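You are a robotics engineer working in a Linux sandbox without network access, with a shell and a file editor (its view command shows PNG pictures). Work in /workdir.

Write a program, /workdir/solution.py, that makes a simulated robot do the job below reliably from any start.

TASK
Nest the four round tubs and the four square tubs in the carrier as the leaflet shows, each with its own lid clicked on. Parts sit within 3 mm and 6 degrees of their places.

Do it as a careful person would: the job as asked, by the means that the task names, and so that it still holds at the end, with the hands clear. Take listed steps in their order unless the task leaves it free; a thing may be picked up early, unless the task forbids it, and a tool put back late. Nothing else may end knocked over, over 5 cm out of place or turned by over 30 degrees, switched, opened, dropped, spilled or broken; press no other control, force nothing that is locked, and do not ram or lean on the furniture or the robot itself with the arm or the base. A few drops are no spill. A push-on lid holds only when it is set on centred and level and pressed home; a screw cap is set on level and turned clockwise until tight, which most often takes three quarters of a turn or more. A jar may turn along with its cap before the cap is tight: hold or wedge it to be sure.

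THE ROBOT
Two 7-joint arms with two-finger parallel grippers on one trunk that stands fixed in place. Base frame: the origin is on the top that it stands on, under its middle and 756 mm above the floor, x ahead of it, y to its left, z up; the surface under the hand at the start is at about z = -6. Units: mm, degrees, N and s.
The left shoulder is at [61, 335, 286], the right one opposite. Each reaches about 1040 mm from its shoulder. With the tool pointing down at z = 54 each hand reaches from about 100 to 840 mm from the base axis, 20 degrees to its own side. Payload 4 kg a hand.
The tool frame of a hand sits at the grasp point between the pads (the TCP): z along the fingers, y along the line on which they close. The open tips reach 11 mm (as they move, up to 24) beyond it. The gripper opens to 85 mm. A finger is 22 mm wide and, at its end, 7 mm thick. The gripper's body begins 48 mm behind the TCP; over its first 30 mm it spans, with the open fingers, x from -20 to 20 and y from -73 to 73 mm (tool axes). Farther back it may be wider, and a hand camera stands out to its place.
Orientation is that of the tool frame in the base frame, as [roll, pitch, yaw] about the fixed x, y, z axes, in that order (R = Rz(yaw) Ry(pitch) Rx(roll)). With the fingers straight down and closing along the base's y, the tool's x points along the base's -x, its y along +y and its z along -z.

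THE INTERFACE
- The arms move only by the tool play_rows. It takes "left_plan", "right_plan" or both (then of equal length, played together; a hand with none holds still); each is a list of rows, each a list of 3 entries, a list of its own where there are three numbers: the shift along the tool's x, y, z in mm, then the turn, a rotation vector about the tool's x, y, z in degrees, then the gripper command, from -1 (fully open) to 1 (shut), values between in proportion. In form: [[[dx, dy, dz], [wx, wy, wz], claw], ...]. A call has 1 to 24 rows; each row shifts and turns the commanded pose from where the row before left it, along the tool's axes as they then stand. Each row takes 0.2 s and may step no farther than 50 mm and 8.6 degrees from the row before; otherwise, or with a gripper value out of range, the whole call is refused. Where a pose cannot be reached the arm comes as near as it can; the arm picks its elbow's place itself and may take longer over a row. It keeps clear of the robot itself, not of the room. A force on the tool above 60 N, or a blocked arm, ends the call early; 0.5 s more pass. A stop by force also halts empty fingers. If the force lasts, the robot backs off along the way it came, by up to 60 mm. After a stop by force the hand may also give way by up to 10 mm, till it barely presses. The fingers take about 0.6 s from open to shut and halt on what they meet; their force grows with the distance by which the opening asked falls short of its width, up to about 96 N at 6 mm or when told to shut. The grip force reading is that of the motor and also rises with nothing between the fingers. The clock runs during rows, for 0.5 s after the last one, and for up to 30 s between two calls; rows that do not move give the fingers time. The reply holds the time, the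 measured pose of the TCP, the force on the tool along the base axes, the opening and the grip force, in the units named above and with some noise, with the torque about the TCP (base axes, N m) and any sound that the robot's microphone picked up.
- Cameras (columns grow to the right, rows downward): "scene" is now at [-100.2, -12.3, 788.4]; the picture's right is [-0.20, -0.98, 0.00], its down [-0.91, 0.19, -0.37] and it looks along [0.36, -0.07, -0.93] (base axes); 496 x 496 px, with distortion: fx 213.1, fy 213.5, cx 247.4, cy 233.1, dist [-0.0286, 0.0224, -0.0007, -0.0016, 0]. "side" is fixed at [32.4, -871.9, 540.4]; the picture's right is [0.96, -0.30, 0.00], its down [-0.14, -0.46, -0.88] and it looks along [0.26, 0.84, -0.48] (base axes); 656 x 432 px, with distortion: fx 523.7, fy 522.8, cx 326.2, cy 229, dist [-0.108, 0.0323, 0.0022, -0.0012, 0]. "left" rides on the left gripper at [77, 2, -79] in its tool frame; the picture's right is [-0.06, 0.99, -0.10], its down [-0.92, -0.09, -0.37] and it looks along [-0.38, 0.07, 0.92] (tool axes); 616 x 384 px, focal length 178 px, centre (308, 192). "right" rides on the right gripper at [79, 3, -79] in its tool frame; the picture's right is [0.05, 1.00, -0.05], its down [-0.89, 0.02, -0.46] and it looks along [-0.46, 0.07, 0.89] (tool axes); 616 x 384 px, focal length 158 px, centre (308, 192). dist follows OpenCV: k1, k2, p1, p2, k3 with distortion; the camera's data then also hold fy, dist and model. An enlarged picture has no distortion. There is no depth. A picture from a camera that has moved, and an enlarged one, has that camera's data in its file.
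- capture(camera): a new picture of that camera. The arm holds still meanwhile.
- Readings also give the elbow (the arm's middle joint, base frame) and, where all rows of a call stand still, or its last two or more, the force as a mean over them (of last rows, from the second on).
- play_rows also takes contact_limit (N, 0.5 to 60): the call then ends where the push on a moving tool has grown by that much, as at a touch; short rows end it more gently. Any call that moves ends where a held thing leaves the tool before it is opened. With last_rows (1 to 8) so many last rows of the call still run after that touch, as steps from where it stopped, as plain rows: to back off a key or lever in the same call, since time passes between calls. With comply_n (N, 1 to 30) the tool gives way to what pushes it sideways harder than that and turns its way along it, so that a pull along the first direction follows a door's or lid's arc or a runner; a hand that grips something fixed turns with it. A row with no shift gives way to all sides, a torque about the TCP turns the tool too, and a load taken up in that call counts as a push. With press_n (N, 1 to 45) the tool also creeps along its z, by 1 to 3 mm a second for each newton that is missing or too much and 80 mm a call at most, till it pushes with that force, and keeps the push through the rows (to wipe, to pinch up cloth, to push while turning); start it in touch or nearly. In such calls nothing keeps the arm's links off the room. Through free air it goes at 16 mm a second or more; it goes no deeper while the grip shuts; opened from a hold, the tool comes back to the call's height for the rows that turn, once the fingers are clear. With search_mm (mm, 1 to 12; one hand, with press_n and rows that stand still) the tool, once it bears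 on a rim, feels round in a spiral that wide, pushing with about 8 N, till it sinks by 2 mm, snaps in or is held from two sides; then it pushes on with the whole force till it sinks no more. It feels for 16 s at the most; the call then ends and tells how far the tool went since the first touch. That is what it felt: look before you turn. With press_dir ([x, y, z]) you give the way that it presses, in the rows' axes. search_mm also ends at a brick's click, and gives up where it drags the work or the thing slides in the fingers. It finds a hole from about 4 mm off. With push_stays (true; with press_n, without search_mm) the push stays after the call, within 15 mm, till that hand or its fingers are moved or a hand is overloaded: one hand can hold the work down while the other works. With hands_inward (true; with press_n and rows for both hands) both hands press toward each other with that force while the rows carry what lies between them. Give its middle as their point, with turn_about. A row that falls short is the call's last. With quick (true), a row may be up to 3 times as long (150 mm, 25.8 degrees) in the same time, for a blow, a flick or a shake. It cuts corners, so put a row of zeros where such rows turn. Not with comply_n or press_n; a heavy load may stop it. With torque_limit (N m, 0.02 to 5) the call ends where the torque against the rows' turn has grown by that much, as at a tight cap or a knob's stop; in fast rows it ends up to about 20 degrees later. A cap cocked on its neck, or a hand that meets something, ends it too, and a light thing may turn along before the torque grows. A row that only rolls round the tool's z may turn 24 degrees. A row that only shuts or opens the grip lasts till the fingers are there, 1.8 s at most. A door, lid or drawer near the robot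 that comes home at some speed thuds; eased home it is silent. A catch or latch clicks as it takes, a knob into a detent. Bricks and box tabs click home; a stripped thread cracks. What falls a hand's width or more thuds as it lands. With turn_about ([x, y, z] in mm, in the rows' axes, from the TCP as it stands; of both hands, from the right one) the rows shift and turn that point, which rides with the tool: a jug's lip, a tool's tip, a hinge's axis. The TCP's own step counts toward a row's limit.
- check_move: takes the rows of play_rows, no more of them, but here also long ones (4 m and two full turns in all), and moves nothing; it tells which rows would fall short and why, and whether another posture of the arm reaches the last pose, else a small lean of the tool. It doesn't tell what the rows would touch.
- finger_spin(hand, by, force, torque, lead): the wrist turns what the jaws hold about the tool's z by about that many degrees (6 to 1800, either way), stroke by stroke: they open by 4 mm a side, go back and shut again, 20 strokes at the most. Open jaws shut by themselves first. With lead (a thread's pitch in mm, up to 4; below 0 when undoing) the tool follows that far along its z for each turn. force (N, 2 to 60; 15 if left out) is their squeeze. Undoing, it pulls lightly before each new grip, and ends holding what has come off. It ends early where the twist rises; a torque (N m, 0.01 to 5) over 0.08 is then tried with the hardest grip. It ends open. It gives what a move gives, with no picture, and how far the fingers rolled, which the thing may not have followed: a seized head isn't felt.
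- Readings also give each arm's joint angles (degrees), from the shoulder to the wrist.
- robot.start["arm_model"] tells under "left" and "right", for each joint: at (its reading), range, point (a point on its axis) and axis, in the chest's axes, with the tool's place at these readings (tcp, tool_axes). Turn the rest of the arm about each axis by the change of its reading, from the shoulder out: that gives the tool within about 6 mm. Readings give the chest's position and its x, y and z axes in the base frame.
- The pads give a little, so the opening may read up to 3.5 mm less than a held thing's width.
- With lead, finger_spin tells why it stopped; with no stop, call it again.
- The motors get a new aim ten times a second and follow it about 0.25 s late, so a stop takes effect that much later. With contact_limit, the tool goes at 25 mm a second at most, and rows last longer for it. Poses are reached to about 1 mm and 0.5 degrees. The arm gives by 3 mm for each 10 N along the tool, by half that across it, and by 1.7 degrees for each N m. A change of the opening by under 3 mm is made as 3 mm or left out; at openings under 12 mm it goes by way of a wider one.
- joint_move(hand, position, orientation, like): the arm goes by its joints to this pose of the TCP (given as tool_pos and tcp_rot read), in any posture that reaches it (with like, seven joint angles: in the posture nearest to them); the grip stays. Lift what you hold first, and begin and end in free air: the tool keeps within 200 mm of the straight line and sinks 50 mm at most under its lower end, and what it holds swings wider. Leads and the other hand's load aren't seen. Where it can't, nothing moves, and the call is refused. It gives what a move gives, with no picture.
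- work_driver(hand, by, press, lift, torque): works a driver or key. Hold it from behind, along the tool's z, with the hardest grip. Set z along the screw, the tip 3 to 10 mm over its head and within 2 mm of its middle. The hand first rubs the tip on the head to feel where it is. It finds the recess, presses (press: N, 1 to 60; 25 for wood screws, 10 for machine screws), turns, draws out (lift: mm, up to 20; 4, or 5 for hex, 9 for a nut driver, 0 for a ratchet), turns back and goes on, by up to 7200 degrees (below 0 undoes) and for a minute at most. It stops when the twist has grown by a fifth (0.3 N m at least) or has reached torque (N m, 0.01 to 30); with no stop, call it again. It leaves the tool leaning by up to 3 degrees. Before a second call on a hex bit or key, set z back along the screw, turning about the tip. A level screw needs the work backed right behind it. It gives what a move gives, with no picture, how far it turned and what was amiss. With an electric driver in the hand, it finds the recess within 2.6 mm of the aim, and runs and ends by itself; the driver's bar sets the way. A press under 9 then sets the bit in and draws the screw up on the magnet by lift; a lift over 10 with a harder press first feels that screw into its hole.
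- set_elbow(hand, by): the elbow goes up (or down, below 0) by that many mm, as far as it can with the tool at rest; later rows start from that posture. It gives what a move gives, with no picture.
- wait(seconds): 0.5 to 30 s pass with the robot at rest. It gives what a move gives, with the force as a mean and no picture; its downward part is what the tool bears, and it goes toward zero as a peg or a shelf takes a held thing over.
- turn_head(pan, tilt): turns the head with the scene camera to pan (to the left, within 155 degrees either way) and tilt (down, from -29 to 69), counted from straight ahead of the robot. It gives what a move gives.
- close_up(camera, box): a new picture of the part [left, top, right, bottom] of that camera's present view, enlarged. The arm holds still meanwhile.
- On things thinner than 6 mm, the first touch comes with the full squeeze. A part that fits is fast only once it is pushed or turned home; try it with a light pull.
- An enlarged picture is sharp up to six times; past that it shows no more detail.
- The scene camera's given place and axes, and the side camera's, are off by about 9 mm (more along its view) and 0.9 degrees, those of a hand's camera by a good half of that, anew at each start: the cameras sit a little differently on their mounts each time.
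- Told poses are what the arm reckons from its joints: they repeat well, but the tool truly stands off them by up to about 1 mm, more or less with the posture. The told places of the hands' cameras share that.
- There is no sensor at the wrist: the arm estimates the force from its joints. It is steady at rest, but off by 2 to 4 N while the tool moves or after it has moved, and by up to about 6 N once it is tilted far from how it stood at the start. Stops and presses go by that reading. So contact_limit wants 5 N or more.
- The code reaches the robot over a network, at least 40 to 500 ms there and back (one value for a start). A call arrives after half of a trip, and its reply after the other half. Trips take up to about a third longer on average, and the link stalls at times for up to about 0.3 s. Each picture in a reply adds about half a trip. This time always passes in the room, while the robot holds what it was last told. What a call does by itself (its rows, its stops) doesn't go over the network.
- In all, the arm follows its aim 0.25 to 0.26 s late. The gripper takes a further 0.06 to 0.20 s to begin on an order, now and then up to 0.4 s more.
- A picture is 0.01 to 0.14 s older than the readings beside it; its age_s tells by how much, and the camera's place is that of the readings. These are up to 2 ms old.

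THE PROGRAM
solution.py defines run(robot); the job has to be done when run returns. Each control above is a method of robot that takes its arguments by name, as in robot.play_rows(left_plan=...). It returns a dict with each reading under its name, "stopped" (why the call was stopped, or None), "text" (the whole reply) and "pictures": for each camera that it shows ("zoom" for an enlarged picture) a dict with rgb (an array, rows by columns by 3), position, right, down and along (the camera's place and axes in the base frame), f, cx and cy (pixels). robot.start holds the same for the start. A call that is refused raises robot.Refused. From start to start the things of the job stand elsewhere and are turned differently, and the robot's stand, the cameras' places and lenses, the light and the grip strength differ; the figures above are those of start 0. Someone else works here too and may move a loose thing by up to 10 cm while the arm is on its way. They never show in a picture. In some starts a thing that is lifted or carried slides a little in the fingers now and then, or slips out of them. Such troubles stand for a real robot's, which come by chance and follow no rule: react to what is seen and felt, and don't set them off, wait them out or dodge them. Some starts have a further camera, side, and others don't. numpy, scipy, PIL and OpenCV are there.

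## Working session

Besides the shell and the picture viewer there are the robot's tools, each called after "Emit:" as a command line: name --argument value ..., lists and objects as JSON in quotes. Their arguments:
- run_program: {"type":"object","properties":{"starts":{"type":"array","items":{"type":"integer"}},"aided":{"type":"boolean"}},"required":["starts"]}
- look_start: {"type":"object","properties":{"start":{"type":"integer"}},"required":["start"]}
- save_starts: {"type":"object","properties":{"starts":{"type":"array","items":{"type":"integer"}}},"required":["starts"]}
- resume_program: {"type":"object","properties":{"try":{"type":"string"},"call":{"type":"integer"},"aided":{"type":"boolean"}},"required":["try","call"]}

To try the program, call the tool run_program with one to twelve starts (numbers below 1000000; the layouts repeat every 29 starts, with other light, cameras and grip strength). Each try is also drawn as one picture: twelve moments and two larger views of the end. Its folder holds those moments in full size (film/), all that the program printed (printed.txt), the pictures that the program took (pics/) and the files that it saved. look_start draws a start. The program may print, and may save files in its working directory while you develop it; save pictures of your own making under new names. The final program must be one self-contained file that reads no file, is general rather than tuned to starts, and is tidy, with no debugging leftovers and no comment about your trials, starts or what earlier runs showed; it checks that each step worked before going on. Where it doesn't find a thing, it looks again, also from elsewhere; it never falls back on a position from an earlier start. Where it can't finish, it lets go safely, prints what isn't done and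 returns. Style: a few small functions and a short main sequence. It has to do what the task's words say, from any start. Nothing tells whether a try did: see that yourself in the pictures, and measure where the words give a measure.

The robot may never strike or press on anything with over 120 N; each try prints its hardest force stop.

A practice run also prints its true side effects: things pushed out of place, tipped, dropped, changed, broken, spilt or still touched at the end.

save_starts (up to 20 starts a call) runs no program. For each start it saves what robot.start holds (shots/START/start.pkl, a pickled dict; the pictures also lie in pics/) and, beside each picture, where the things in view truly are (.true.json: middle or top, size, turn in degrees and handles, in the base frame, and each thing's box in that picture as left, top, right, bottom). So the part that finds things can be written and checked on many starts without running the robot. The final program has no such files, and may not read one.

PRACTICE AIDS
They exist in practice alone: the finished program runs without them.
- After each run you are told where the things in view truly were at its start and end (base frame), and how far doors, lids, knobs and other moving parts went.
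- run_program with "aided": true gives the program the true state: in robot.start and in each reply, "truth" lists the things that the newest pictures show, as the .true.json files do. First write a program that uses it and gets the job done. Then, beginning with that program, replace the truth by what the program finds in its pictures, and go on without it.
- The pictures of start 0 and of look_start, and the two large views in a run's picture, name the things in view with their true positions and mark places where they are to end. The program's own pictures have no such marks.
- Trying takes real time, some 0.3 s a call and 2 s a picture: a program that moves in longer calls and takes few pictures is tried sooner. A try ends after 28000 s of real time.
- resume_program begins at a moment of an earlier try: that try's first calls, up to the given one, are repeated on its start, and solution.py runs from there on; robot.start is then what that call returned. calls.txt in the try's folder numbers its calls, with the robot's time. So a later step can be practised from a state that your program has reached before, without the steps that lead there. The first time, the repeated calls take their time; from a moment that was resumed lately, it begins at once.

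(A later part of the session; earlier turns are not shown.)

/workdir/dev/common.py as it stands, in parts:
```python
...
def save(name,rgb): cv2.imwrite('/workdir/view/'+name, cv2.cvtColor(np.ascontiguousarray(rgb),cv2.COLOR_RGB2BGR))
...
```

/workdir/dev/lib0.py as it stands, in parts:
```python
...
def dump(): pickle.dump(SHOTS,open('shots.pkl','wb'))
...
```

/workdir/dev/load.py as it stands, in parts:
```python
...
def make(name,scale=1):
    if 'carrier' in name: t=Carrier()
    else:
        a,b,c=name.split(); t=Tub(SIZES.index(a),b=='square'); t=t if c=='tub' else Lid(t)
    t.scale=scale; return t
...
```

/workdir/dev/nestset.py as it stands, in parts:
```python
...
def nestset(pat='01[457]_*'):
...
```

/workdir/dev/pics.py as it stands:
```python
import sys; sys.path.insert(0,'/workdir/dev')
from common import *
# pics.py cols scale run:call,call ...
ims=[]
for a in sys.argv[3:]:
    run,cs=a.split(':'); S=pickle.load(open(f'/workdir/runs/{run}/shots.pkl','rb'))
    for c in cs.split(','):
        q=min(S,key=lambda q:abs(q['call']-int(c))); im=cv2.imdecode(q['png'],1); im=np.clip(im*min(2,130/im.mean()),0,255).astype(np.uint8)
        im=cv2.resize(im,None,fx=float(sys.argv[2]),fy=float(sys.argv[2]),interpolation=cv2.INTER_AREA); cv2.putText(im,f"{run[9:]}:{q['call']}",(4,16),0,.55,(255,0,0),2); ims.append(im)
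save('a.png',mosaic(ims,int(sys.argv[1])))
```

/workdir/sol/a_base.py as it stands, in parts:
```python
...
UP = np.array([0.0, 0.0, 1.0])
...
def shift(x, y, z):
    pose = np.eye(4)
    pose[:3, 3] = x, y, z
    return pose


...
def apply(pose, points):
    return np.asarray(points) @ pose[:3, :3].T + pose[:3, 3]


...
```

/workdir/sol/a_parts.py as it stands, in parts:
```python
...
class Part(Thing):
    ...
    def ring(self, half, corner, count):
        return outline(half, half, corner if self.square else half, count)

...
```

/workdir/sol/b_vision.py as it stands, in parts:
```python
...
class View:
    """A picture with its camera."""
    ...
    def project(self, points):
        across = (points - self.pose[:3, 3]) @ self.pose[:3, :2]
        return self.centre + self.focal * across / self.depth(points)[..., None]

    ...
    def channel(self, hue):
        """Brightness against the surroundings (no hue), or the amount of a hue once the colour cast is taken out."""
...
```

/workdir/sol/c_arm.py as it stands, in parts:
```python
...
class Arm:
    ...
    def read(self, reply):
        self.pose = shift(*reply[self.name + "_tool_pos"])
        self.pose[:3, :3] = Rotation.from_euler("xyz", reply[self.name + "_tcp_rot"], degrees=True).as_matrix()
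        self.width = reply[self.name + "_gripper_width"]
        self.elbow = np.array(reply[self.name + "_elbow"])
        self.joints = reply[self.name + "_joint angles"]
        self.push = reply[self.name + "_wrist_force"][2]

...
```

Emit:
run_program --starts '[21,26,28,35,39,9,2,49,42,53,34,40]' --aided true

```text
start 21: the program ran to its end; ended at 1225 s after 1039 calls; force stops 0; side effects: none; picture: runs/023_start21/film.png
truly, at the start (base frame, mm): tub carrier middle [214.0, -195.0, 12.0], turned -8.0 degrees; tiny round tub middle [321.0, -555.0, 33.0], turned -90.0 degrees; small round tub middle [256.0, 93.0, 43.0], turned -34.0 degrees; medium round tub middle [340.0, 41.0, 53.0], turned 134.0 degrees; large round tub middle [427.0, 75.0, 63.0], turned 62.0 degrees; tiny square tub middle [387.0, 273.0, 33.0], turned 170.0 degrees; small square tub middle [210.0, -352.0, 43.0], turned 86.0 degrees; medium square tub middle [299.0, -379.0, 53.0], turned 79.0 degrees; large square tub middle [396.0, -375.0, 63.0], turned 86.0 degrees; tiny round lid middle [287.0, 264.0, 31.0], turned 76.0 degrees; small round lid middle [194.0, -438.0, 31.0], turned 102.0 degrees; medium round lid middle [352.0, 187.0, 31.0], turned -26.0 degrees; large round lid middle [390.0, -479.0, 31.0], turned 18.0 degrees; tiny square lid middle [205.0, -547.0, 31.0], turned -14.0 degrees; small square lid middle [269.0, 171.0, 31.0], turned -92.0 degrees; medium square lid middle [288.0, -479.0, 31.0], turned 84.0 degrees
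truly, at the end (base frame, mm): tub carrier middle [214.0, -195.0, 12.0], turned -8.0 degrees; tiny round tub middle [155.0, -187.0, 27.0], turned -86.0 degrees; small round tub middle [155.0, -187.0, 34.0], turned -13.0 degrees; medium round tub middle [155.0, -186.0, 41.0], turned 155.0 degrees; large round tub middle [155.0, -186.0, 47.0], turned 38.0 degrees; tiny square tub middle [273.0, -203.0, 27.0], turned 171.0 degrees; small square tub middle [274.0, -202.0, 34.0], turned 82.0 degrees; medium square tub middle [273.0, -202.0, 40.0], turned 82.0 degrees; large square tub middle [273.0, -202.0, 47.0], turned 172.0 degrees; tiny round lid middle [155.0, -187.0, 44.0], turned 66.0 degrees; small round lid middle [155.0, -187.0, 61.0], turned 145.0 degrees; medium round lid middle [155.0, -186.0, 77.0], turned -65.0 degrees; large round lid middle [155.0, -186.0, 94.0], turned 23.0 degrees; tiny square lid middle [273.0, -203.0, 44.0], turned -9.0 degrees; small square lid middle [274.0, -202.0, 61.0], turned 172.0 degrees; medium square lid middle [273.0, -202.0, 77.0], turned 172.0 degrees
END 1.2 1.2 1.2 1.2 0.8 0.8 0.8 0.8 1.4 1.4 1.4 2.2 2.2 0.8 0.8
real 1310 cpu 67 pics 177

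start 26: the program ran to its end; ended at 1193 s after 739 calls; force stops 0; side effects: none; picture: runs/023_start26/film.png
truly, at the start (base frame, mm): tub carrier middle [358.0, -86.0, 6.0], turned 178.0 degrees; tiny round tub middle [299.0, -263.0, 29.0], turned -127.0 degrees; small round tub middle [210.0, -450.0, 38.0], turned 122.0 degrees; medium round tub middle [294.0, -457.0, 47.0], turned -71.0 degrees; large round tub middle [507.0, 246.0, 57.0], turned 96.0 degrees; tiny square tub middle [255.0, 108.0, 29.0], turned -107.0 degrees; small square tub middle [262.0, 293.0, 38.0], turned 93.0 degrees; medium square tub middle [370.0, 296.0, 47.0], turned -110.0 degrees; large square tub middle [391.0, -483.0, 57.0], turned 81.0 degrees; tiny round lid middle [215.0, -290.0, 27.0], turned 15.0 degrees; small round lid middle [265.0, 217.0, 27.0], turned -120.0 degrees; medium round lid middle [283.0, -367.0, 27.0], turned 5.0 degrees; large round lid middle [463.0, 128.0, 27.0], turned 106.0 degrees; tiny square lid middle [378.0, 93.0, 27.0], turned 156.0 degrees; small square lid middle [177.0, -362.0, 27.0], turned 178.0 degrees; medium square lid middle [361.0, 182.0, 27.0], turned 7.0 degrees
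truly, at the end (base frame, mm): tub carrier middle [368.0, -31.0, 6.0], turned 176.0 degrees; tiny round tub middle [423.0, -35.0, 20.0], turned -67.0 degrees; small round tub middle [423.0, -34.0, 26.0], turned 178.0 degrees; medium round tub middle [423.0, -34.0, 33.0], turned -15.0 degrees; large round tub middle [423.0, -34.0, 39.0], turned 63.0 degrees; tiny square tub middle [255.0, 108.0, 29.0], turned -107.0 degrees; small square tub middle [313.0, -27.0, 26.0], turned 86.0 degrees; medium square tub middle [314.0, -27.0, 33.0], turned -94.0 degrees; large square tub middle [313.0, -27.0, 39.0], turned 177.0 degrees; tiny round lid middle [215.0, -290.0, 27.0], turned 15.0 degrees; small round lid middle [265.0, 217.0, 27.0], turned -120.0 degrees; medium round lid middle [283.0, -367.0, 27.0], turned 5.0 degrees; large round lid middle [463.0, 128.0, 27.0], turned 106.0 degrees; tiny square lid middle [378.0, 93.0, 27.0], turned 156.0 degrees; small square lid middle [177.0, -362.0, 27.0], turned 178.0 degrees; medium square lid middle [361.0, 182.0, 27.0], turned 7.0 degrees
calibration: the carrier is not where it was
tiny round tub: the tiny round tub is not seen in its nest
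tiny round tub: the tiny round tub is not seen in its nest
tiny round tub: the tiny round tub is not seen in its nest
tiny round tub: the tiny round tub is not seen in its nest
tiny round tub: the tiny round tub is not seen in its nest
tiny round tub: the tiny round tub is not seen in its nest
Stopped, tiny round tub: too many mishaps. Not done: tiny round tub, tiny square tub, tiny square lid, tiny round lid, small square lid, small round lid, medium square lid, medium round lid, large square lid, large round lid
END 0.9 167.7z-56 0.9 360.4z-40 0.9 297.2z-24 0.3 329.1z-9 0.3 0.8 214.6z-40a11 0.3 361.5z-24 147.2z10a-13 136.5z-9a-20
real 1163 cpu 68 pics 190

start 28: the program ran to its end; ended at 1538 s after 1196 calls; force stops 0; side effects: none; picture: runs/023_start28/film.png
truly, at the start (base frame, mm): tub carrier middle [301.0, 337.0, 8.0], turned 11.0 degrees; tiny round tub middle [223.0, 722.0, 29.0], turned 70.0 degrees; small round tub middle [146.0, 520.0, 38.0], turned 82.0 degrees; medium round tub middle [245.0, 520.0, 48.0], turned 161.0 degrees; large round tub middle [344.0, 529.0, 57.0], turned -69.0 degrees; tiny square tub middle [260.0, -148.0, 29.0], turned -153.0 degrees; small square tub middle [198.0, 32.0, 38.0], turned 165.0 degrees; medium square tub middle [282.0, 39.0, 48.0], turned -178.0 degrees; large square tub middle [386.0, 61.0, 57.0], turned -1.0 degrees; tiny round lid middle [141.0, 677.0, 26.0], turned 53.0 degrees; small round lid middle [219.0, -43.0, 26.0], turned 45.0 degrees; medium round lid middle [215.0, 640.0, 26.0], turned 85.0 degrees; large round lid middle [311.0, 673.0, 26.0], turned 47.0 degrees; tiny square lid middle [368.0, -137.0, 26.0], turned -171.0 degrees; small square lid middle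 [115.0, 606.0, 26.0], turned 20.0 degrees; medium square lid middle [310.0, -66.0, 26.0], turned 126.0 degrees
truly, at the end (base frame, mm): tub carrier middle [301.0, 337.0, 8.0], turned 11.0 degrees; tiny round tub middle [246.0, 326.0, 23.0], turned 144.0 degrees; small round tub middle [245.0, 327.0, 29.0], turned 46.0 degrees; medium round tub middle [245.0, 326.0, 36.0], turned 66.0 degrees; large round tub middle [245.0, 327.0, 43.0], turned -119.0 degrees; tiny square tub middle [355.0, 349.0, 23.0], turned -168.0 degrees; small square tub middle [356.0, 350.0, 29.0], turned -78.0 degrees; medium square tub middle [357.0, 348.0, 36.0], turned -78.0 degrees; large square tub middle [357.0, 348.0, 43.0], turned 12.0 degrees; tiny round lid middle [246.0, 326.0, 39.0], turned 66.0 degrees; small round lid middle [245.0, 327.0, 55.0], turned 54.0 degrees; medium round lid middle [245.0, 326.0, 71.0], turned -26.0 degrees; large round lid middle [245.0, 327.0, 88.0], turned -93.0 degrees; tiny square lid middle [355.0, 349.0, 39.0], turned -168.0 degrees; small square lid middle [356.0, 350.0, 55.0], turned 12.0 degrees; medium square lid middle [357.0, 348.0, 71.0], turned -168.0 degrees
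small round tub: it is not where it was
END 0.9 0.9 0.4 0.4 0.9 0.9 0.7 0.7 0.4 0.4 0.4 2.3 2.3 2.1 2.1
real 1621 cpu 80 pics 196

start 35: the program ran to its end; ended at 1365 s after 1067 calls; force stops 0; side effects: none; picture: runs/023_start35/film.png
truly, at the start (base frame, mm): tub carrier middle [274.0, 371.0, 3.0], turned -146.0 degrees; tiny round tub middle [389.0, -28.0, 25.0], turned -165.0 degrees; small round tub middle [365.0, 143.0, 35.0], turned 11.0 degrees; medium round tub middle [284.0, 135.0, 45.0], turned -122.0 degrees; large round tub middle [190.0, 112.0, 55.0], turned -58.0 degrees; tiny square tub middle [293.0, -43.0, 25.0], turned 75.0 degrees; small square tub middle [324.0, 563.0, 35.0], turned 66.0 degrees; medium square tub middle [230.0, 524.0, 45.0], turned -73.0 degrees; large square tub middle [140.0, 490.0, 55.0], turned -66.0 degrees; tiny round lid middle [237.0, 721.0, 23.0], turned -65.0 degrees; small round lid middle [294.0, 647.0, 23.0], turned -13.0 degrees; medium round lid middle [299.0, 42.0, 23.0], turned -167.0 degrees; large round lid middle [200.0, -13.0, 23.0], turned 89.0 degrees; tiny square lid middle [174.0, 706.0, 23.0], turned -14.0 degrees; small square lid middle [397.0, 63.0, 23.0], turned 36.0 degrees; medium square lid middle [202.0, 622.0, 23.0], turned -72.0 degrees
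truly, at the end (base frame, mm): tub carrier middle [274.0, 372.0, 3.0], turned -146.0 degrees; tiny round tub middle [321.0, 404.0, 19.0], turned 20.0 degrees; small round tub middle [321.0, 404.0, 25.0], turned 91.0 degrees; medium round tub middle [321.0, 404.0, 32.0], turned -27.0 degrees; large round tub middle [321.0, 405.0, 39.0], turned 36.0 degrees; tiny square tub middle [226.0, 338.0, 19.0], turned 123.0 degrees; small square tub middle [227.0, 338.0, 25.0], turned 33.0 degrees; medium square tub middle [226.0, 339.0, 32.0], turned -147.0 degrees; large square tub middle [226.0, 338.0, 39.0], turned -57.0 degrees; tiny round lid middle [321.0, 404.0, 36.0], turned -1.0 degrees; small round lid middle [321.0, 404.0, 52.0], turned 66.0 degrees; medium round lid middle [321.0, 404.0, 69.0], turned -87.0 degrees; large round lid middle [321.0, 405.0, 86.0], turned 138.0 degrees; tiny square lid middle [226.0, 338.0, 36.0], turned 33.0 degrees; small square lid middle [227.0, 338.0, 52.0], turned 123.0 degrees; medium square lid middle [226.0, 339.0, 69.0], turned -147.0 degrees
END 1.7 1.7 1.9 1.9 1.9 1.9 1.9 1.9 1.3 0.7 0.7 2.1 2.1 1.3 1.3
real 1435 cpu 60 pics 184

start 39: the program ran to its end; ended at 1054 s after 673 calls; force stops 0; side effects: none; picture: runs/023_start39/film.png
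truly, at the start (base frame, mm): tub carrier middle [233.0, -169.0, 5.0], turned 121.0 degrees; tiny round tub middle [422.0, 198.0, 27.0], turned 5.0 degrees; small round tub middle [279.0, 32.0, 36.0], turned 7.0 degrees; medium round tub middle [356.0, 28.0, 45.0], turned 163.0 degrees; large round tub middle [404.0, -426.0, 54.0], turned 55.0 degrees; tiny square tub middle [300.0, 229.0, 27.0], turned -139.0 degrees; small square tub middle [197.0, -371.0, 36.0], turned 82.0 degrees; medium square tub middle [313.0, -391.0, 45.0], turned 90.0 degrees; large square tub middle [468.0, 22.0, 54.0], turned -79.0 degrees; tiny round lid middle [296.0, -575.0, 25.0], turned 153.0 degrees; small round lid middle [275.0, 108.0, 25.0], turned 59.0 degrees; medium round lid middle [364.0, 125.0, 25.0], turned 166.0 degrees; large round lid middle [389.0, -528.0, 25.0], turned -91.0 degrees; tiny square lid middle [205.0, -541.0, 25.0], turned 44.0 degrees; small square lid middle [170.0, -455.0, 25.0], turned 66.0 degrees; medium square lid middle [271.0, -480.0, 25.0], turned 149.0 degrees
truly, at the end (base frame, mm): tub carrier middle [299.0, -194.0, 5.0], turned 125.0 degrees; tiny round tub middle [330.0, -240.0, 19.0], turned -48.0 degrees; small round tub middle [331.0, -239.0, 25.0], turned -4.0 degrees; medium round tub middle [331.0, -239.0, 32.0], turned 137.0 degrees; large round tub middle [331.0, -239.0, 38.0], turned 90.0 degrees; tiny square tub middle [268.0, -151.0, 19.0], turned 35.0 degrees; small square tub middle [268.0, -150.0, 25.0], turned -145.0 degrees; medium square tub middle [269.0, -151.0, 32.0], turned -145.0 degrees; large square tub middle [269.0, -150.0, 38.0], turned -56.0 degrees; tiny round lid middle [296.0, -575.0, 25.0], turned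 153.0 degrees; small round lid middle [275.0, 108.0, 25.0], turned 59.0 degrees; medium round lid middle [364.0, 125.0, 25.0], turned 166.0 degrees; large round lid middle [389.0, -528.0, 25.0], turned -91.0 degrees; tiny square lid middle [205.0, -541.0, 25.0], turned 44.0 degrees; small square lid middle [170.0, -455.0, 25.0], turned 66.0 degrees; medium square lid middle [271.0, -480.0, 25.0], turned 149.0 degrees
calibration: the carrier is not where it was
tiny square tub: the tiny square tub is not seen in its nest
! 501 l ['travel', 'go'] hed as far as the arm can: row 3 (row 3: the arm would meet the other arm; short by 36.0 mm and 5.0 degrees)']
! 502 l ['line', 'settle'] hed as far as the arm can: row 1 (row 1: the arm would meet the other arm; short by 39.0 mm and 5.0 degrees)']
! 503 l ['line', 'settle'] hed as far as the arm can: row 1 (row 1: the arm would meet the other arm; short by 40.0 mm and 5.0 degrees)']
! 504 l ['line', 'settle'] hed as far as the arm can: row 1 (row 1: the arm would meet the other arm; short by 40.0 mm and 5.0 degrees)']
tiny square tub: the left hand does not get to its place
tiny square tub: the tiny square tub is not seen in its nest
tiny square tub: the tiny square tub is not seen in its nest
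Stopped, the tiny square tub is lost. Not done: tiny square tub, tiny square lid, tiny round lid, small square lid, small round lid, medium square lid, medium round lid, large square lid, large round lid
END 1.3 295.8z-56 1.3 364.8z-41 1.3 350.5z-25 1.8 338.5z-10 0.9 1.5 330.2z-41a24 0.2 320.5z-25a31 1.2 396.2z-10a9
real 1048 cpu 74 pics 181

start 9: the program ran to its end; ended at 1299 s after 871 calls; force stops 0; side effects: none; picture: runs/023_start9/film.png
truly, at the start (base frame, mm): tub carrier middle [276.0, 31.0, 2.0], turned -116.0 degrees; tiny round tub middle [325.0, 432.0, 24.0], turned 21.0 degrees; small round tub middle [215.0, 258.0, 34.0], turned 97.0 degrees; medium round tub middle [336.0, 240.0, 43.0], turned 166.0 degrees; large round tub middle [422.0, 275.0, 52.0], turned -174.0 degrees; tiny square tub middle [196.0, 406.0, 24.0], turned 95.0 degrees; small square tub middle [235.0, -200.0, 34.0], turned 27.0 degrees; medium square tub middle [351.0, -170.0, 43.0], turned 98.0 degrees; large square tub middle [454.0, -142.0, 52.0], turned -68.0 degrees; tiny round lid middle [389.0, -356.0, 22.0], turned -50.0 degrees; small round lid middle [210.0, 337.0, 22.0], turned 63.0 degrees; medium round lid middle [365.0, -281.0, 22.0], turned 11.0 degrees; large round lid middle [479.0, -281.0, 22.0], turned -23.0 degrees; tiny square lid middle [283.0, -363.0, 22.0], turned -3.0 degrees; small square lid middle [270.0, -284.0, 22.0], turned 106.0 degrees; medium square lid middle [306.0, 354.0, 22.0], turned -90.0 degrees
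truly, at the end (base frame, mm): tub carrier middle [276.0, 31.0, 2.0], turned -116.0 degrees; tiny round tub middle [302.0, 79.0, 17.0], turned 80.0 degrees; small round tub middle [301.0, 80.0, 23.0], turned 70.0 degrees; medium round tub middle [300.0, 81.0, 30.0], turned 170.0 degrees; large round tub middle [300.0, 81.0, 36.0], turned -169.0 degrees; tiny square tub middle [251.0, -19.0, 17.0], turned -26.0 degrees; small square tub middle [251.0, -19.0, 23.0], turned -25.0 degrees; medium square tub middle [251.0, -19.0, 30.0], turned 154.0 degrees; large square tub middle [251.0, -19.0, 36.0], turned -26.0 degrees; tiny round lid middle [302.0, 79.0, 33.0], turned -15.0 degrees; small round lid middle [301.0, 80.0, 49.0], turned 80.0 degrees; medium round lid middle [300.0, 81.0, 65.0], turned 60.0 degrees; large round lid middle [300.0, 81.0, 81.0], turned 12.0 degrees; tiny square lid middle [251.0, -19.0, 33.0], turned -26.0 degrees; small square lid middle [251.0, -19.0, 49.0], turned 65.0 degrees; medium square lid middle [251.0, -19.0, 65.0], turned -116.0 degrees
END 0.6 0.6 0.6 0.6 1.4 1.4 2.7 2.7 0.6 0.6 0.6 0.6 0.6 0.6 0.6
real 1361 cpu 52 pics 165

start 2: the program ran to its end; ended at 1603 s after 1013 calls; force stops 0; side effects: none; picture: runs/023_start2/film.png
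truly, at the start (base frame, mm): tub carrier middle [286.0, 257.0, 8.0], turned -19.0 degrees; tiny round tub middle [351.0, -165.0, 32.0], turned -31.0 degrees; small round tub middle [151.0, 465.0, 42.0], turned -36.0 degrees; medium round tub middle [227.0, 486.0, 51.0], turned -63.0 degrees; large round tub middle [355.0, 522.0, 61.0], turned 144.0 degrees; tiny square tub middle [222.0, 681.0, 32.0], turned 93.0 degrees; small square tub middle [199.0, 4.0, 42.0], turned 11.0 degrees; medium square tub middle [306.0, 16.0, 51.0], turned -123.0 degrees; large square tub middle [426.0, 42.0, 61.0], turned 105.0 degrees; tiny round lid middle [109.0, 653.0, 29.0], turned 172.0 degrees; small round lid middle [247.0, -72.0, 29.0], turned -34.0 degrees; medium round lid middle [333.0, -84.0, 29.0], turned 24.0 degrees; large round lid middle [313.0, 659.0, 29.0], turned 64.0 degrees; tiny square lid middle [268.0, -156.0, 29.0], turned 40.0 degrees; small square lid middle [129.0, 546.0, 29.0], turned 80.0 degrees; medium square lid middle [217.0, 575.0, 29.0], turned 3.0 degrees
truly, at the end (base frame, mm): tub carrier middle [286.0, 257.0, 8.0], turned -19.0 degrees; tiny round tub middle [230.0, 276.0, 23.0], turned 40.0 degrees; small round tub middle [230.0, 275.0, 30.0], turned -114.0 degrees; medium round tub middle [230.0, 276.0, 37.0], turned -84.0 degrees; large round tub middle [229.0, 275.0, 44.0], turned 142.0 degrees; tiny square tub middle [342.0, 239.0, 23.0], turned 71.0 degrees; small square tub middle [342.0, 238.0, 30.0], turned 71.0 degrees; medium square tub middle [342.0, 238.0, 37.0], turned -109.0 degrees; large square tub middle [342.0, 239.0, 44.0], turned 161.0 degrees; tiny round lid middle [230.0, 276.0, 41.0], turned 139.0 degrees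; small round lid middle [230.0, 275.0, 57.0], turned 22.0 degrees; medium round lid middle [230.0, 276.0, 74.0], turned 52.0 degrees; large round lid middle [229.0, 275.0, 91.0], turned 45.0 degrees; tiny square lid middle [342.0, 239.0, 40.0], turned -19.0 degrees; small square lid middle [342.0, 238.0, 57.0], turned -19.0 degrees; medium square lid middle [342.0, 238.0, 74.0], turned -109.0 degrees
medium round tub: it is not where it was
END 1.7 1.7 0.3 0.3 1.2 1.2 0.3 0.3 1.2 0.3 0.3 0.3 0.3 1.2 1.2
real 1615 cpu 72 pics 188

start 49: the program ran to its end; ended at 1427 s after 1027 calls; force stops 0; side effects: none; picture: runs/023_start49/film.png
truly, at the start (base frame, mm): tub carrier middle [255.0, 332.0, 8.0], turned -179.0 degrees; tiny round tub middle [200.0, 736.0, 32.0], turned -111.0 degrees; small round tub middle [96.0, 530.0, 42.0], turned 44.0 degrees; medium round tub middle [232.0, 532.0, 52.0], turned -40.0 degrees; large round tub middle [334.0, 553.0, 62.0], turned 17.0 degrees; tiny square tub middle [262.0, -140.0, 32.0], turned -92.0 degrees; small square tub middle [197.0, 29.0, 42.0], turned 178.0 degrees; medium square tub middle [312.0, 48.0, 52.0], turned 93.0 degrees; large square tub middle [417.0, 71.0, 62.0], turned -180.0 degrees; tiny round lid middle [117.0, 704.0, 30.0], turned -68.0 degrees; small round lid middle [99.0, 619.0, 30.0], turned -38.0 degrees; medium round lid middle [319.0, -55.0, 30.0], turned -121.0 degrees; large round lid middle [424.0, -34.0, 30.0], turned 37.0 degrees; tiny square lid middle [373.0, -117.0, 30.0], turned 162.0 degrees; small square lid middle [223.0, -48.0, 30.0], turned -160.0 degrees; medium square lid middle [189.0, 657.0, 30.0], turned -119.0 degrees
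truly, at the end (base frame, mm): tub carrier middle [255.0, 332.0, 8.0], turned -179.0 degrees; tiny round tub middle [314.0, 334.0, 24.0], turned -68.0 degrees; small round tub middle [314.0, 333.0, 31.0], turned -62.0 degrees; medium round tub middle [313.0, 333.0, 38.0], turned -54.0 degrees; large round tub middle [314.0, 333.0, 44.0], turned 19.0 degrees; tiny square tub middle [195.0, 330.0, 24.0], turned -179.0 degrees; small square tub middle [196.0, 332.0, 31.0], turned 91.0 degrees; medium square tub middle [197.0, 333.0, 38.0], turned 1.0 degrees; large square tub middle [196.0, 332.0, 44.0], turned 91.0 degrees; tiny round lid middle [314.0, 334.0, 41.0], turned -12.0 degrees; small round lid middle [314.0, 333.0, 58.0], turned -173.0 degrees; medium round lid middle [313.0, 333.0, 75.0], turned -105.0 degrees; large round lid middle [424.0, -34.0, 30.0], turned 37.0 degrees; tiny square lid middle [195.0, 330.0, 41.0], turned 91.0 degrees; small square lid middle [196.0, 332.0, 58.0], turned -179.0 degrees; medium square lid middle [196.0, 30.0, 30.0], turned 89.0 degrees
tiny round lid: it is not where it was
medium square lid: the large square tub is not seen in its nest
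medium square lid: the large square tub is not seen in its nest
medium square lid: the large square tub is not seen in its nest
medium square lid: the large square tub is not seen in its nest
medium square lid: the large square tub is not seen in its nest
medium square lid: the large square tub is not seen in its nest
Stopped, medium square lid: too many mishaps. Not done: medium square lid, large square lid, large round lid
END 0.3 383.1z-61 1.3 1.3 0.3 0.3 1.0 1.0 1.1 2.4 301.0z-45 1.1 1.1 1.2 1.2
real 1469 cpu 79 pics 214

start 42: the program ran to its end; ended at 1219 s after 954 calls; force stops 0; side effects: none; picture: runs/023_start42/film.png
truly, at the start (base frame, mm): tub carrier middle [340.0, -91.0, 6.0], turned -5.0 degrees; tiny round tub middle [161.0, -461.0, 29.0], turned -66.0 degrees; small round tub middle [241.0, 184.0, 39.0], turned 141.0 degrees; medium round tub middle [353.0, 159.0, 48.0], turned -66.0 degrees; large round tub middle [436.0, 133.0, 57.0], turned -175.0 degrees; tiny square tub middle [281.0, -503.0, 29.0], turned -36.0 degrees; small square tub middle [181.0, -267.0, 39.0], turned -13.0 degrees; medium square tub middle [290.0, -254.0, 48.0], turned 84.0 degrees; large square tub middle [391.0, -306.0, 57.0], turned 135.0 degrees; tiny round lid middle [367.0, 383.0, 27.0], turned 165.0 degrees; small round lid middle [254.0, 263.0, 27.0], turned 162.0 degrees; medium round lid middle [353.0, 297.0, 27.0], turned 148.0 degrees; large round lid middle [384.0, -433.0, 27.0], turned -98.0 degrees; tiny square lid middle [270.0, 365.0, 27.0], turned 127.0 degrees; small square lid middle [172.0, -379.0, 27.0], turned 131.0 degrees; medium square lid middle [283.0, -378.0, 27.0], turned 80.0 degrees
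truly, at the end (base frame, mm): tub carrier middle [340.0, -90.0, 6.0], turned -5.0 degrees; tiny round tub middle [287.0, -87.0, 20.0], turned -143.0 degrees; small round tub middle [287.0, -86.0, 27.0], turned 77.0 degrees; medium round tub middle [286.0, -86.0, 33.0], turned -101.0 degrees; large round tub middle [287.0, -86.0, 39.0], turned -180.0 degrees; tiny square tub middle [393.0, -94.0, 20.0], turned -95.0 degrees; small square tub middle [394.0, -94.0, 27.0], turned -5.0 degrees; medium square tub middle [395.0, -94.0, 33.0], turned 85.0 degrees; large square tub middle [394.0, -95.0, 39.0], turned 85.0 degrees; tiny round lid middle [287.0, -87.0, 36.0], turned 107.0 degrees; small round lid middle [287.0, -86.0, 51.0], turned 112.0 degrees; medium round lid middle [286.0, -86.0, 67.0], turned 81.0 degrees; large round lid middle [287.0, -86.0, 82.0], turned -87.0 degrees; tiny square lid middle [393.0, -94.0, 36.0], turned -5.0 degrees; small square lid middle [394.0, -94.0, 51.0], turned 175.0 degrees; medium square lid middle [395.0, -94.0, 67.0], turned 85.0 degrees
tiny round lid: it is not where it was
! 459 l ['travel', 'go'] ud', 'stopped in row 9 (left hand): the held thing left the tool; the commanded pose is now the measured one']
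tiny round lid: it slipped out of the fingers
END 1.0 1.0 0.8 0.8 1.0 1.0 1.8 1.8 0.4 1.5 1.5 0.8 0.8 1.0 1.0
real 1293 cpu 65 pics 190

start 53: the program ran to its end; ended at 1283 s after 1068 calls; force stops 0; side effects: none; picture: runs/023_start53/film.png
truly, at the start (base frame, mm): tub carrier middle [331.0, 71.0, 6.0], turned -159.0 degrees; tiny round tub middle [217.0, 251.0, 27.0], turned 161.0 degrees; small round tub middle [164.0, -421.0, 37.0], turned -14.0 degrees; medium round tub middle [275.0, -388.0, 47.0], turned 136.0 degrees; large round tub middle [411.0, 422.0, 57.0], turned -136.0 degrees; tiny square tub middle [274.0, -181.0, 27.0], turned -124.0 degrees; small square tub middle [186.0, 435.0, 37.0], turned -162.0 degrees; medium square tub middle [286.0, 449.0, 47.0], turned -166.0 degrees; large square tub middle [377.0, -384.0, 57.0], turned -170.0 degrees; tiny round lid middle [325.0, 234.0, 24.0], turned -30.0 degrees; small round lid middle [202.0, 324.0, 24.0], turned -137.0 degrees; medium round lid middle [281.0, -296.0, 24.0], turned 19.0 degrees; large round lid middle [404.0, -259.0, 24.0], turned -86.0 degrees; tiny square lid middle [197.0, -220.0, 24.0], turned 26.0 degrees; small square lid middle [174.0, -306.0, 24.0], turned -33.0 degrees; medium square lid middle [298.0, 328.0, 24.0], turned 76.0 degrees
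truly, at the end (base frame, mm): tub carrier middle [331.0, 71.0, 6.0], turned -159.0 degrees; tiny round tub middle [387.0, 93.0, 21.0], turned 109.0 degrees; small round tub middle [387.0, 93.0, 28.0], turned -108.0 degrees; medium round tub middle [388.0, 92.0, 35.0], turned -144.0 degrees; large round tub middle [387.0, 92.0, 42.0], turned 167.0 degrees; tiny square tub middle [275.0, 50.0, 21.0], turned 112.0 degrees; small square tub middle [275.0, 49.0, 28.0], turned -158.0 degrees; medium square tub middle [276.0, 49.0, 35.0], turned 112.0 degrees; large square tub middle [276.0, 49.0, 42.0], turned -158.0 degrees; tiny round lid middle [387.0, 93.0, 38.0], turned -38.0 degrees; small round lid middle [387.0, 93.0, 55.0], turned -115.0 degrees; medium round lid middle [388.0, 92.0, 72.0], turned 55.0 degrees; large round lid middle [387.0, 92.0, 89.0], turned -53.0 degrees; tiny square lid middle [275.0, 50.0, 38.0], turned -158.0 degrees; small square lid middle [275.0, 49.0, 55.0], turned -68.0 degrees; medium square lid middle [276.0, 49.0, 72.0], turned 22.0 degrees
small round tub: it is not in the fingers
! 595 l ['travel', 'go'] d', 'stopped in row 12 (left hand): the held thing left the tool; the commanded pose is now the measured one']
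tiny square lid: it slipped out of the fingers
END 0.5 0.5 1.5 1.5 0.8 0.8 0.8 0.8 0.9 0.9 0.9 0.8 0.8 0.5 0.5
real 1372 cpu 70 pics 198

start 34: the program ran to its end; ended at 1353 s after 1062 calls; force stops 0; side effects: none; picture: runs/023_start34/film.png
truly, at the start (base frame, mm): tub carrier middle [258.0, 274.0, 11.0], turned -93.0 degrees; tiny round tub middle [206.0, 67.0, 33.0], turned 36.0 degrees; small round tub middle [243.0, -115.0, 43.0], turned 68.0 degrees; medium round tub middle [325.0, -93.0, 52.0], turned 18.0 degrees; large round tub middle [430.0, -86.0, 62.0], turned 178.0 degrees; tiny square tub middle [294.0, 89.0, 33.0], turned -154.0 degrees; small square tub middle [113.0, 687.0, 43.0], turned 106.0 degrees; medium square tub middle [227.0, 693.0, 52.0], turned -164.0 degrees; large square tub middle [322.0, 715.0, 62.0], turned 10.0 degrees; tiny round lid middle [284.0, 501.0, 31.0], turned 92.0 degrees; small round lid middle [215.0, -22.0, 31.0], turned 61.0 degrees; medium round lid middle [306.0, -6.0, 31.0], turned -64.0 degrees; large round lid middle [407.0, 38.0, 31.0], turned 13.0 degrees; tiny square lid middle [173.0, 500.0, 31.0], turned -117.0 degrees; small square lid middle [149.0, 587.0, 31.0], turned 12.0 degrees; medium square lid middle [235.0, 589.0, 31.0], turned 105.0 degrees
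truly, at the end (base frame, mm): tub carrier middle [258.0, 274.0, 11.0], turned -93.0 degrees; tiny round tub middle [262.0, 333.0, 26.0], turned 84.0 degrees; small round tub middle [262.0, 333.0, 33.0], turned 95.0 degrees; medium round tub middle [262.0, 333.0, 40.0], turned 45.0 degrees; large round tub middle [262.0, 333.0, 46.0], turned -139.0 degrees; tiny square tub middle [255.0, 215.0, 26.0], turned -2.0 degrees; small square tub middle [255.0, 215.0, 33.0], turned 87.0 degrees; medium square tub middle [255.0, 215.0, 40.0], turned -3.0 degrees; large square tub middle [255.0, 215.0, 46.0], turned 177.0 degrees; tiny round lid middle [262.0, 333.0, 43.0], turned -9.0 degrees; small round lid middle [262.0, 333.0, 60.0], turned 74.0 degrees; medium round lid middle [262.0, 333.0, 76.0], turned -37.0 degrees; large round lid middle [262.0, 333.0, 93.0], turned 40.0 degrees; tiny square lid middle [255.0, 215.0, 43.0], turned -92.0 degrees; small square lid middle [255.0, 215.0, 60.0], turned -3.0 degrees; medium square lid middle [255.0, 215.0, 76.0], turned -93.0 degrees
small square tub: something is in the left hand's way
medium round lid: it is not where it was
END 1.3 1.3 1.3 1.3 1.3 1.3 1.3 1.3 0.8 0.8 0.8 0.8 0.8 0.8 0.8
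real 1451 cpu 65 pics 194

start 40: the program ran to its end; ended at 679 s after 474 calls; force stops 0; side effects: none; picture: runs/023_start40/film.png
truly, at the start (base frame, mm): tub carrier middle [348.0, 14.0, 8.0], turned -90.0 degrees; tiny round tub middle [312.0, 440.0, 30.0], turned 117.0 degrees; small round tub middle [445.0, -173.0, 39.0], turned -76.0 degrees; medium round tub middle [365.0, -175.0, 48.0], turned 140.0 degrees; large round tub middle [243.0, 237.0, 57.0], turned 46.0 degrees; tiny square tub middle [357.0, -374.0, 30.0], turned 102.0 degrees; small square tub middle [418.0, 233.0, 39.0], turned -61.0 degrees; medium square tub middle [330.0, 242.0, 48.0], turned 1.0 degrees; large square tub middle [244.0, -194.0, 57.0], turned -15.0 degrees; tiny round lid middle [440.0, -343.0, 27.0], turned 44.0 degrees; small round lid middle [452.0, -259.0, 27.0], turned 155.0 degrees; medium round lid middle [343.0, 331.0, 27.0], turned 1.0 degrees; large round lid middle [226.0, -323.0, 27.0], turned 156.0 degrees; tiny square lid middle [412.0, 435.0, 27.0], turned -99.0 degrees; small square lid middle [429.0, 334.0, 27.0], turned -122.0 degrees; medium square lid middle [348.0, -292.0, 27.0], turned -173.0 degrees
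truly, at the end (base frame, mm): tub carrier middle [287.0, 13.0, 8.0], turned -89.0 degrees; tiny round tub middle [287.0, 69.0, 22.0], turned -133.0 degrees; small round tub middle [287.0, 68.0, 28.0], turned -15.0 degrees; medium round tub middle [287.0, 68.0, 34.0], turned 171.0 degrees; large round tub middle [287.0, 68.0, 41.0], turned 32.0 degrees; tiny square tub middle [357.0, -374.0, 30.0], turned 102.0 degrees; small square tub middle [289.0, -41.0, 28.0], turned -178.0 degrees; medium square tub middle [289.0, -41.0, 34.0], turned -88.0 degrees; large square tub middle [289.0, -41.0, 41.0], turned 1.0 degrees; tiny round lid middle [440.0, -343.0, 27.0], turned 44.0 degrees; small round lid middle [452.0, -259.0, 27.0], turned 155.0 degrees; medium round lid middle [343.0, 331.0, 27.0], turned 1.0 degrees; large round lid middle [226.0, -323.0, 27.0], turned 156.0 degrees; tiny square lid middle [412.0, 435.0, 27.0], turned -99.0 degrees; small square lid middle [429.0, 334.0, 27.0], turned -122.0 degrees; medium square lid middle [348.0, -292.0, 27.0], turned -173.0 degrees
calibration: the carrier is not where it was
tiny round tub: the tiny round tub is not seen in its nest
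tiny round tub: the tiny round tub is not seen in its nest
tiny round tub: the tiny round tub is not seen in its nest
tiny round tub: the tiny round tub is not seen in its nest
tiny round tub: the tiny round tub is not seen in its nest
tiny round tub: the tiny round tub is not seen in its nest
Stopped, tiny round tub: too many mishaps. Not done: tiny round tub, tiny square tub, tiny square lid, tiny round lid, small square lid, small round lid, medium square lid, medium round lid, large square lid, large round lid
END 1.1 395.0z-57 1.1 269.7z-41 1.1 366.2z-26 1.8 438.4z-10 1.1 1.1 257.7z-41a6 1.1 401.1z-26a-33 339.7z9a11 492.3z-10a-10
real 678 cpu 49 pics 129
```

```bash
cd /workdir; for s in 26 39 40; do grep " cal \|nest tiny.*tub" runs/023_start$s/moves.txt | cut -c1-150 | sed -n '7,13p'; done; grep "nest large square" runs/023_start49/moves.txt | tail -9 | cut -c1-150
```

```text
# 99 cal carrier [3.9,-0.2,-5.4,-0.2,-0.1,0.3] 0.58 0.95 at[368.0,-31.1,5.9] ERR[-0.0,-0.1,-0.1] a0.3
# 99 cal carrier [5.6,1.2,-0.2,-0.2,-0.1,-0.1] 0.55 0.95 at[368.3,-30.8,5.9] ERR[0.3,0.2,-0.1] a0.4
# 507 nest tiny round tub 0.28 41.86 resid [-0.6,1.7] left at[422.0,-35.6,19.9] ERR[-1.0,-0.6,-0.1]
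# 551 nest tiny round tub 0.28 43.49 resid [0.6,-0.1] right at[422.5,-34.7,19.9] ERR[-0.5,0.3,-0.1]
# 600 nest tiny round tub 0.29 43.75 resid [-0.1,-0.2] right at[422.3,-34.8,19.9] ERR[-0.7,0.2,-0.1]
# 649 nest tiny round tub 0.29 43.79 resid [0.3,-0.2] right at[422.5,-34.7,19.9] ERR[-0.5,0.3,-0.1]
# 695 nest tiny round tub 0.29 44.18 resid [0.1,-0.3] right at[422.5,-34.7,19.9] ERR[-0.5,0.3,-0.1]
# 100 cal carrier [-2.7,-2.6,-4.8,-0.1,0.0,-0.2] 0.53 0.93 at[298.8,-194.6,4.6] ERR[-0.2,-0.6,-0.4] a-0.2
# 100 cal carrier [5.1,0.8,-3.7,-0.1,0.3,-0.3] 0.48 0.93 at[299.7,-193.7,4.6] ERR[0.7,0.3,-0.4] a-0.3
# 448 nest tiny round tub 0.37 44.89 resid [-0.9,0.2] left at[329.6,-239.5,18.4] ERR[-0.4,0.5,-0.6]
# 482 nest tiny square tub 0.27 -10.20 resid [-4.3,-4.0] right at[268.3,-155.9,18.4] ERR[0.3,-4.9,-0.6] a0.5
# 528 nest tiny square tub 0.28 -8.46 resid [-4.5,-2.7] right at[268.1,-155.8,18.4] ERR[0.1,-4.8,-0.6] a-0.5
# 586 nest tiny square tub 0.29 -12.83 resid [-5.1,-3.2] right at[268.0,-155.7,18.4] ERR[-0.0,-4.7,-0.6] a0.1
# 97 cal carrier [-3.9,-7.6,5.3,0.3,0.5,-0.0] 0.56 0.94 at[286.6,13.5,7.7] ERR[-0.4,0.5,-0.3] a0.2
# 97 cal carrier [3.5,-1.3,0.6,0.2,-0.2,0.3] 0.57 0.94 at[286.7,13.9,7.7] ERR[-0.3,0.9,-0.3] a0.1
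# 398 nest tiny round tub 0.27 29.67 resid [1.9,1.5] left at[287.6,69.5,21.6] ERR[0.6,0.5,-0.4]
# 413 nest tiny round tub 0.24 29.70 resid [1.0,1.0] left at[287.1,69.5,21.6] ERR[0.1,0.5,-0.4]
# 428 nest tiny round tub 0.24 30.15 resid [0.3,1.6] left at[287.7,68.6,21.6] ERR[0.7,-0.4,-0.4]
# 443 nest tiny round tub 0.25 29.66 resid [0.3,1.9] left at[287.6,68.7,21.6] ERR[0.6,-0.3,-0.4]
# 458 nest tiny round tub 0.26 46.03 resid [-0.7,0.2] left at[285.7,68.8,21.6] ERR[-1.3,-0.2,-0.4]
# 811 nest large square tub 0.28 0.41 resid [0.3,-0.1] right at[196.6,332.0,43.9] ERR[0.6,0.0,-0.1] a-0.1
# 847 nest large square tub 0.65 0.21 resid [0.6,-0.1] right at[197.0,332.1,43.9] ERR[1.0,0.1,-0.1] a0.0
# 864 nest large square tub 0.30 5.64 resid [-1.5,1.7] right at[195.5,330.4,43.9] ERR[-0.5,-1.6,-0.1] a0.6
# 900 nest large square tub 0.64 0.36 resid [-0.0,0.3] right at[196.8,332.0,43.9] ERR[0.8,-0.0,-0.1] a0.1
# 915 nest large square tub 0.28 1.15 resid [0.1,-0.0] right at[196.8,332.0,43.9] ERR[0.8,-0.0,-0.1] a0.1
# 951 nest large square tub 0.64 -0.45 resid [0.5,0.5] right at[197.2,331.3,43.9] ERR[1.2,-0.7,-0.1] a0.1
# 967 nest large square tub 0.28 0.60 resid [-0.2,-0.7] right at[196.9,332.0,43.9] ERR[0.9,0.0,-0.1] a0.1
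# 1000 nest large square tub 0.63 0.53 resid [-0.5,-0.3] right at[196.7,331.7,43.9] ERR[0.7,-0.3,-0.1] a0.1
# 1017 nest large square tub 0.27 0.97 resid [-0.2,-0.3] right at[196.5,332.1,43.9] ERR[0.5,0.1,-0.1] a0.0
```

```bash
cd /workdir && python3 dev/pics.py 2 1.0 023_start26:551 023_start39:482 023_start40:413 023_start49:811; cat dev/nestset.py
```

```text
exec(open('/workdir/dev/load.py').read())
def nestset(pat='01[457]_*'):
    for run in sorted(glob.glob('/workdir/runs/'+pat)):
        S=pickle.load(open(run+'/shots.pkl','rb')); sc=true_scale(S[0]['truth'])
        for q in [q for q in S if 'see_nest' in q['stack'] and 'see_carrier' not in q['stack']]:
            T=q['truth']; part=make(q['part'],sc); outer=Tub(0,part.square); outer.scale=sc; P=tpose(T[outer.name],outer)
            things=[Tub(l,part.square) for l in range(part.level+1)]
            if 'lid' in q['part'] and 'centre' in q['stack']: things[-1]=part
            out=[]
            for th in things:
                th.scale=sc
                if th.name in T and np.hypot(*(np.array(T[th.name]['centre'][:2])-P[:2,3]))<6 and not T[th.name]['tilt']:
                    th.pose=at_height(tpose(T[th.name],th),P[2,3]+th.rise*sc); out.append(th)
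            def view(q=q):
                q['rgb']=cv2.imdecode(q['png'],1); return View(q,q['error'])
            if out: yield f"{run.split('/')[-1]}:{q['call']}",view,out
```

View /workdir/view/a.png

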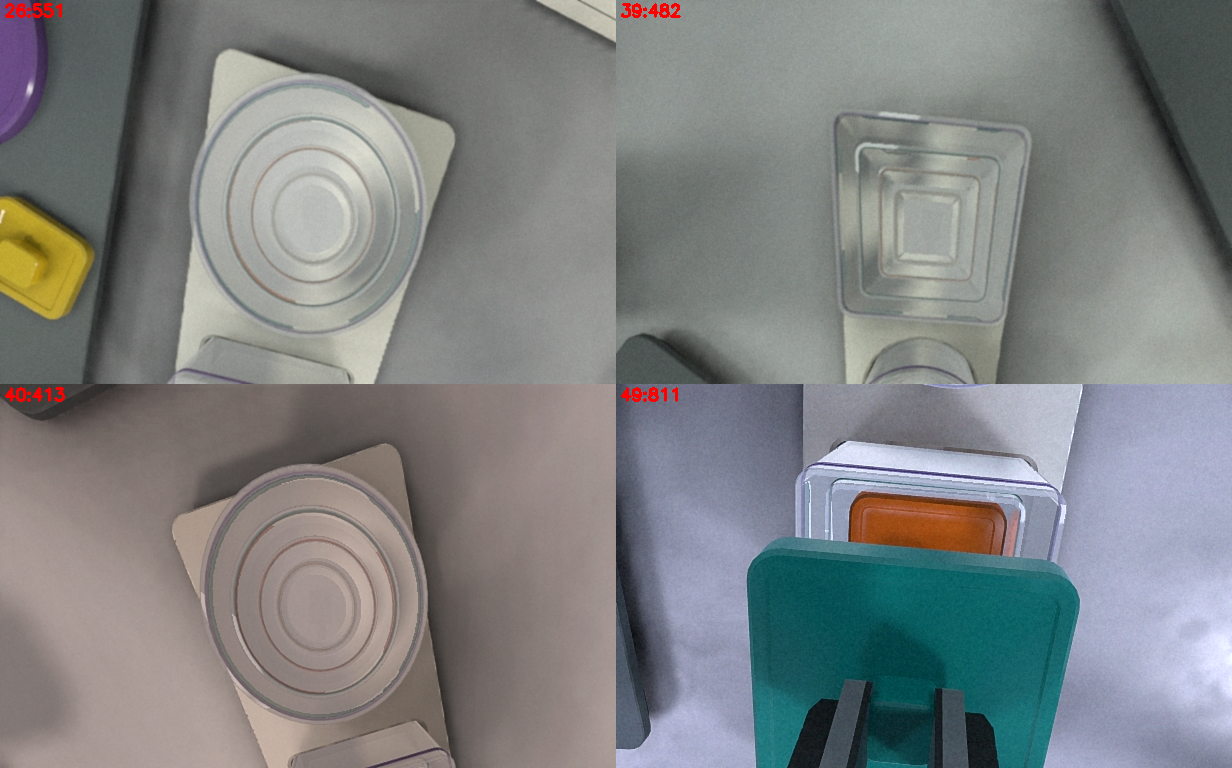

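```bash
cd /workdir && cat > dev/tinyset.py <<'E'
exec(open('/workdir/dev/nestset.py').read())
out=[]; seen={}
for pat in ('01[4578]_*','02[23]_*'):
  for name,view,things in nestset(pat):
    th=things[-1]
    if type(th) is Tub and th.level==3:
        q=view.__defaults__[0]; k=(name.split(':')[0].split('start')[1],th.square,q['hand'],'lid' in q['part'])
        if seen.get(k,0)>=1: continue
        seen[k]=seen.get(k,0)+1
        out.append((name,{a:b for a,b in q.items() if a not in('truth','rgb')},[(t.name,t.scale,t.pose) for t in things]))
pickle.dump(out,open('/tmp/tiny.pkl','wb')); print(len(out))
E
python3 dev/tinyset.py; cat > dev/tinyprof.py <<'E'
exec(open('/workdir/dev/load.py').read())
D=pickle.load(open('/tmp/tiny.pkl','rb')); cols=[]
for sq in (0,1):
    rows=[]
    for name,q,things in D:
        n,sc,P=things[-1]; th=make(n,sc)
        if th.square!=sq or 'lid' in q['part']: continue
        q['rgb']=cv2.imdecode(q['png'],1); v=View(q,q['error'])
        pts,nr=th.ring(th.half-1,4.4,80); r=np.arange(-9,9,.1)
        if sq: k=abs(nr).max(1)>.99; k&=abs(pts[:,:2]).min(1)<9; pts,nr=pts[k],nr[k]
        best=None
        for dx in np.arange(-1.2,1.3,.3):
          for dy in np.arange(-1.2,1.3,.3):
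            G=apply(shift(dx,dy,0)@P,(pts[:,None]+nr[:,None]*r[:,None]+th.height*UP)*sc); px=(v.project(G)-.5).astype(np.float32)
            a=np.nanmean(cv2.remap(v.channel(None),px,None,cv2.INTER_LINEAR),0); e=np.sum(np.diff(a[40:120])**2)
            if best is None or e>best[0]: best=(e,a,px)
        _,a,px=best; b=np.nanmean(cv2.remap(v.channel(45),px,None,cv2.INTER_LINEAR),0)
        row=np.concatenate([128+(a-np.median(a))*1000,np.zeros(4),128+(b-np.median(b))*3000,np.zeros(10)]); rows.append(np.tile(row,(14,1)))
    cols.append(np.concatenate(rows)); print(len(rows))
h=max(len(c) for c in cols); im=np.concatenate([np.pad(c,((0,h-len(c)),(0,0))) for c in cols],1); im=np.clip(im,0,255).astype(np.uint8); im=cv2.resize(im,None,fx=1.6,fy=1,interpolation=cv2.INTER_NEAREST)
im=np.dstack([im]*3)
for x in (90,274,464,648): im[::4,int(x*1.6)]=(255,0,0)
save('a.png',im)
E
python3 dev/tinyprof.py
```

```text
130
34
33
```

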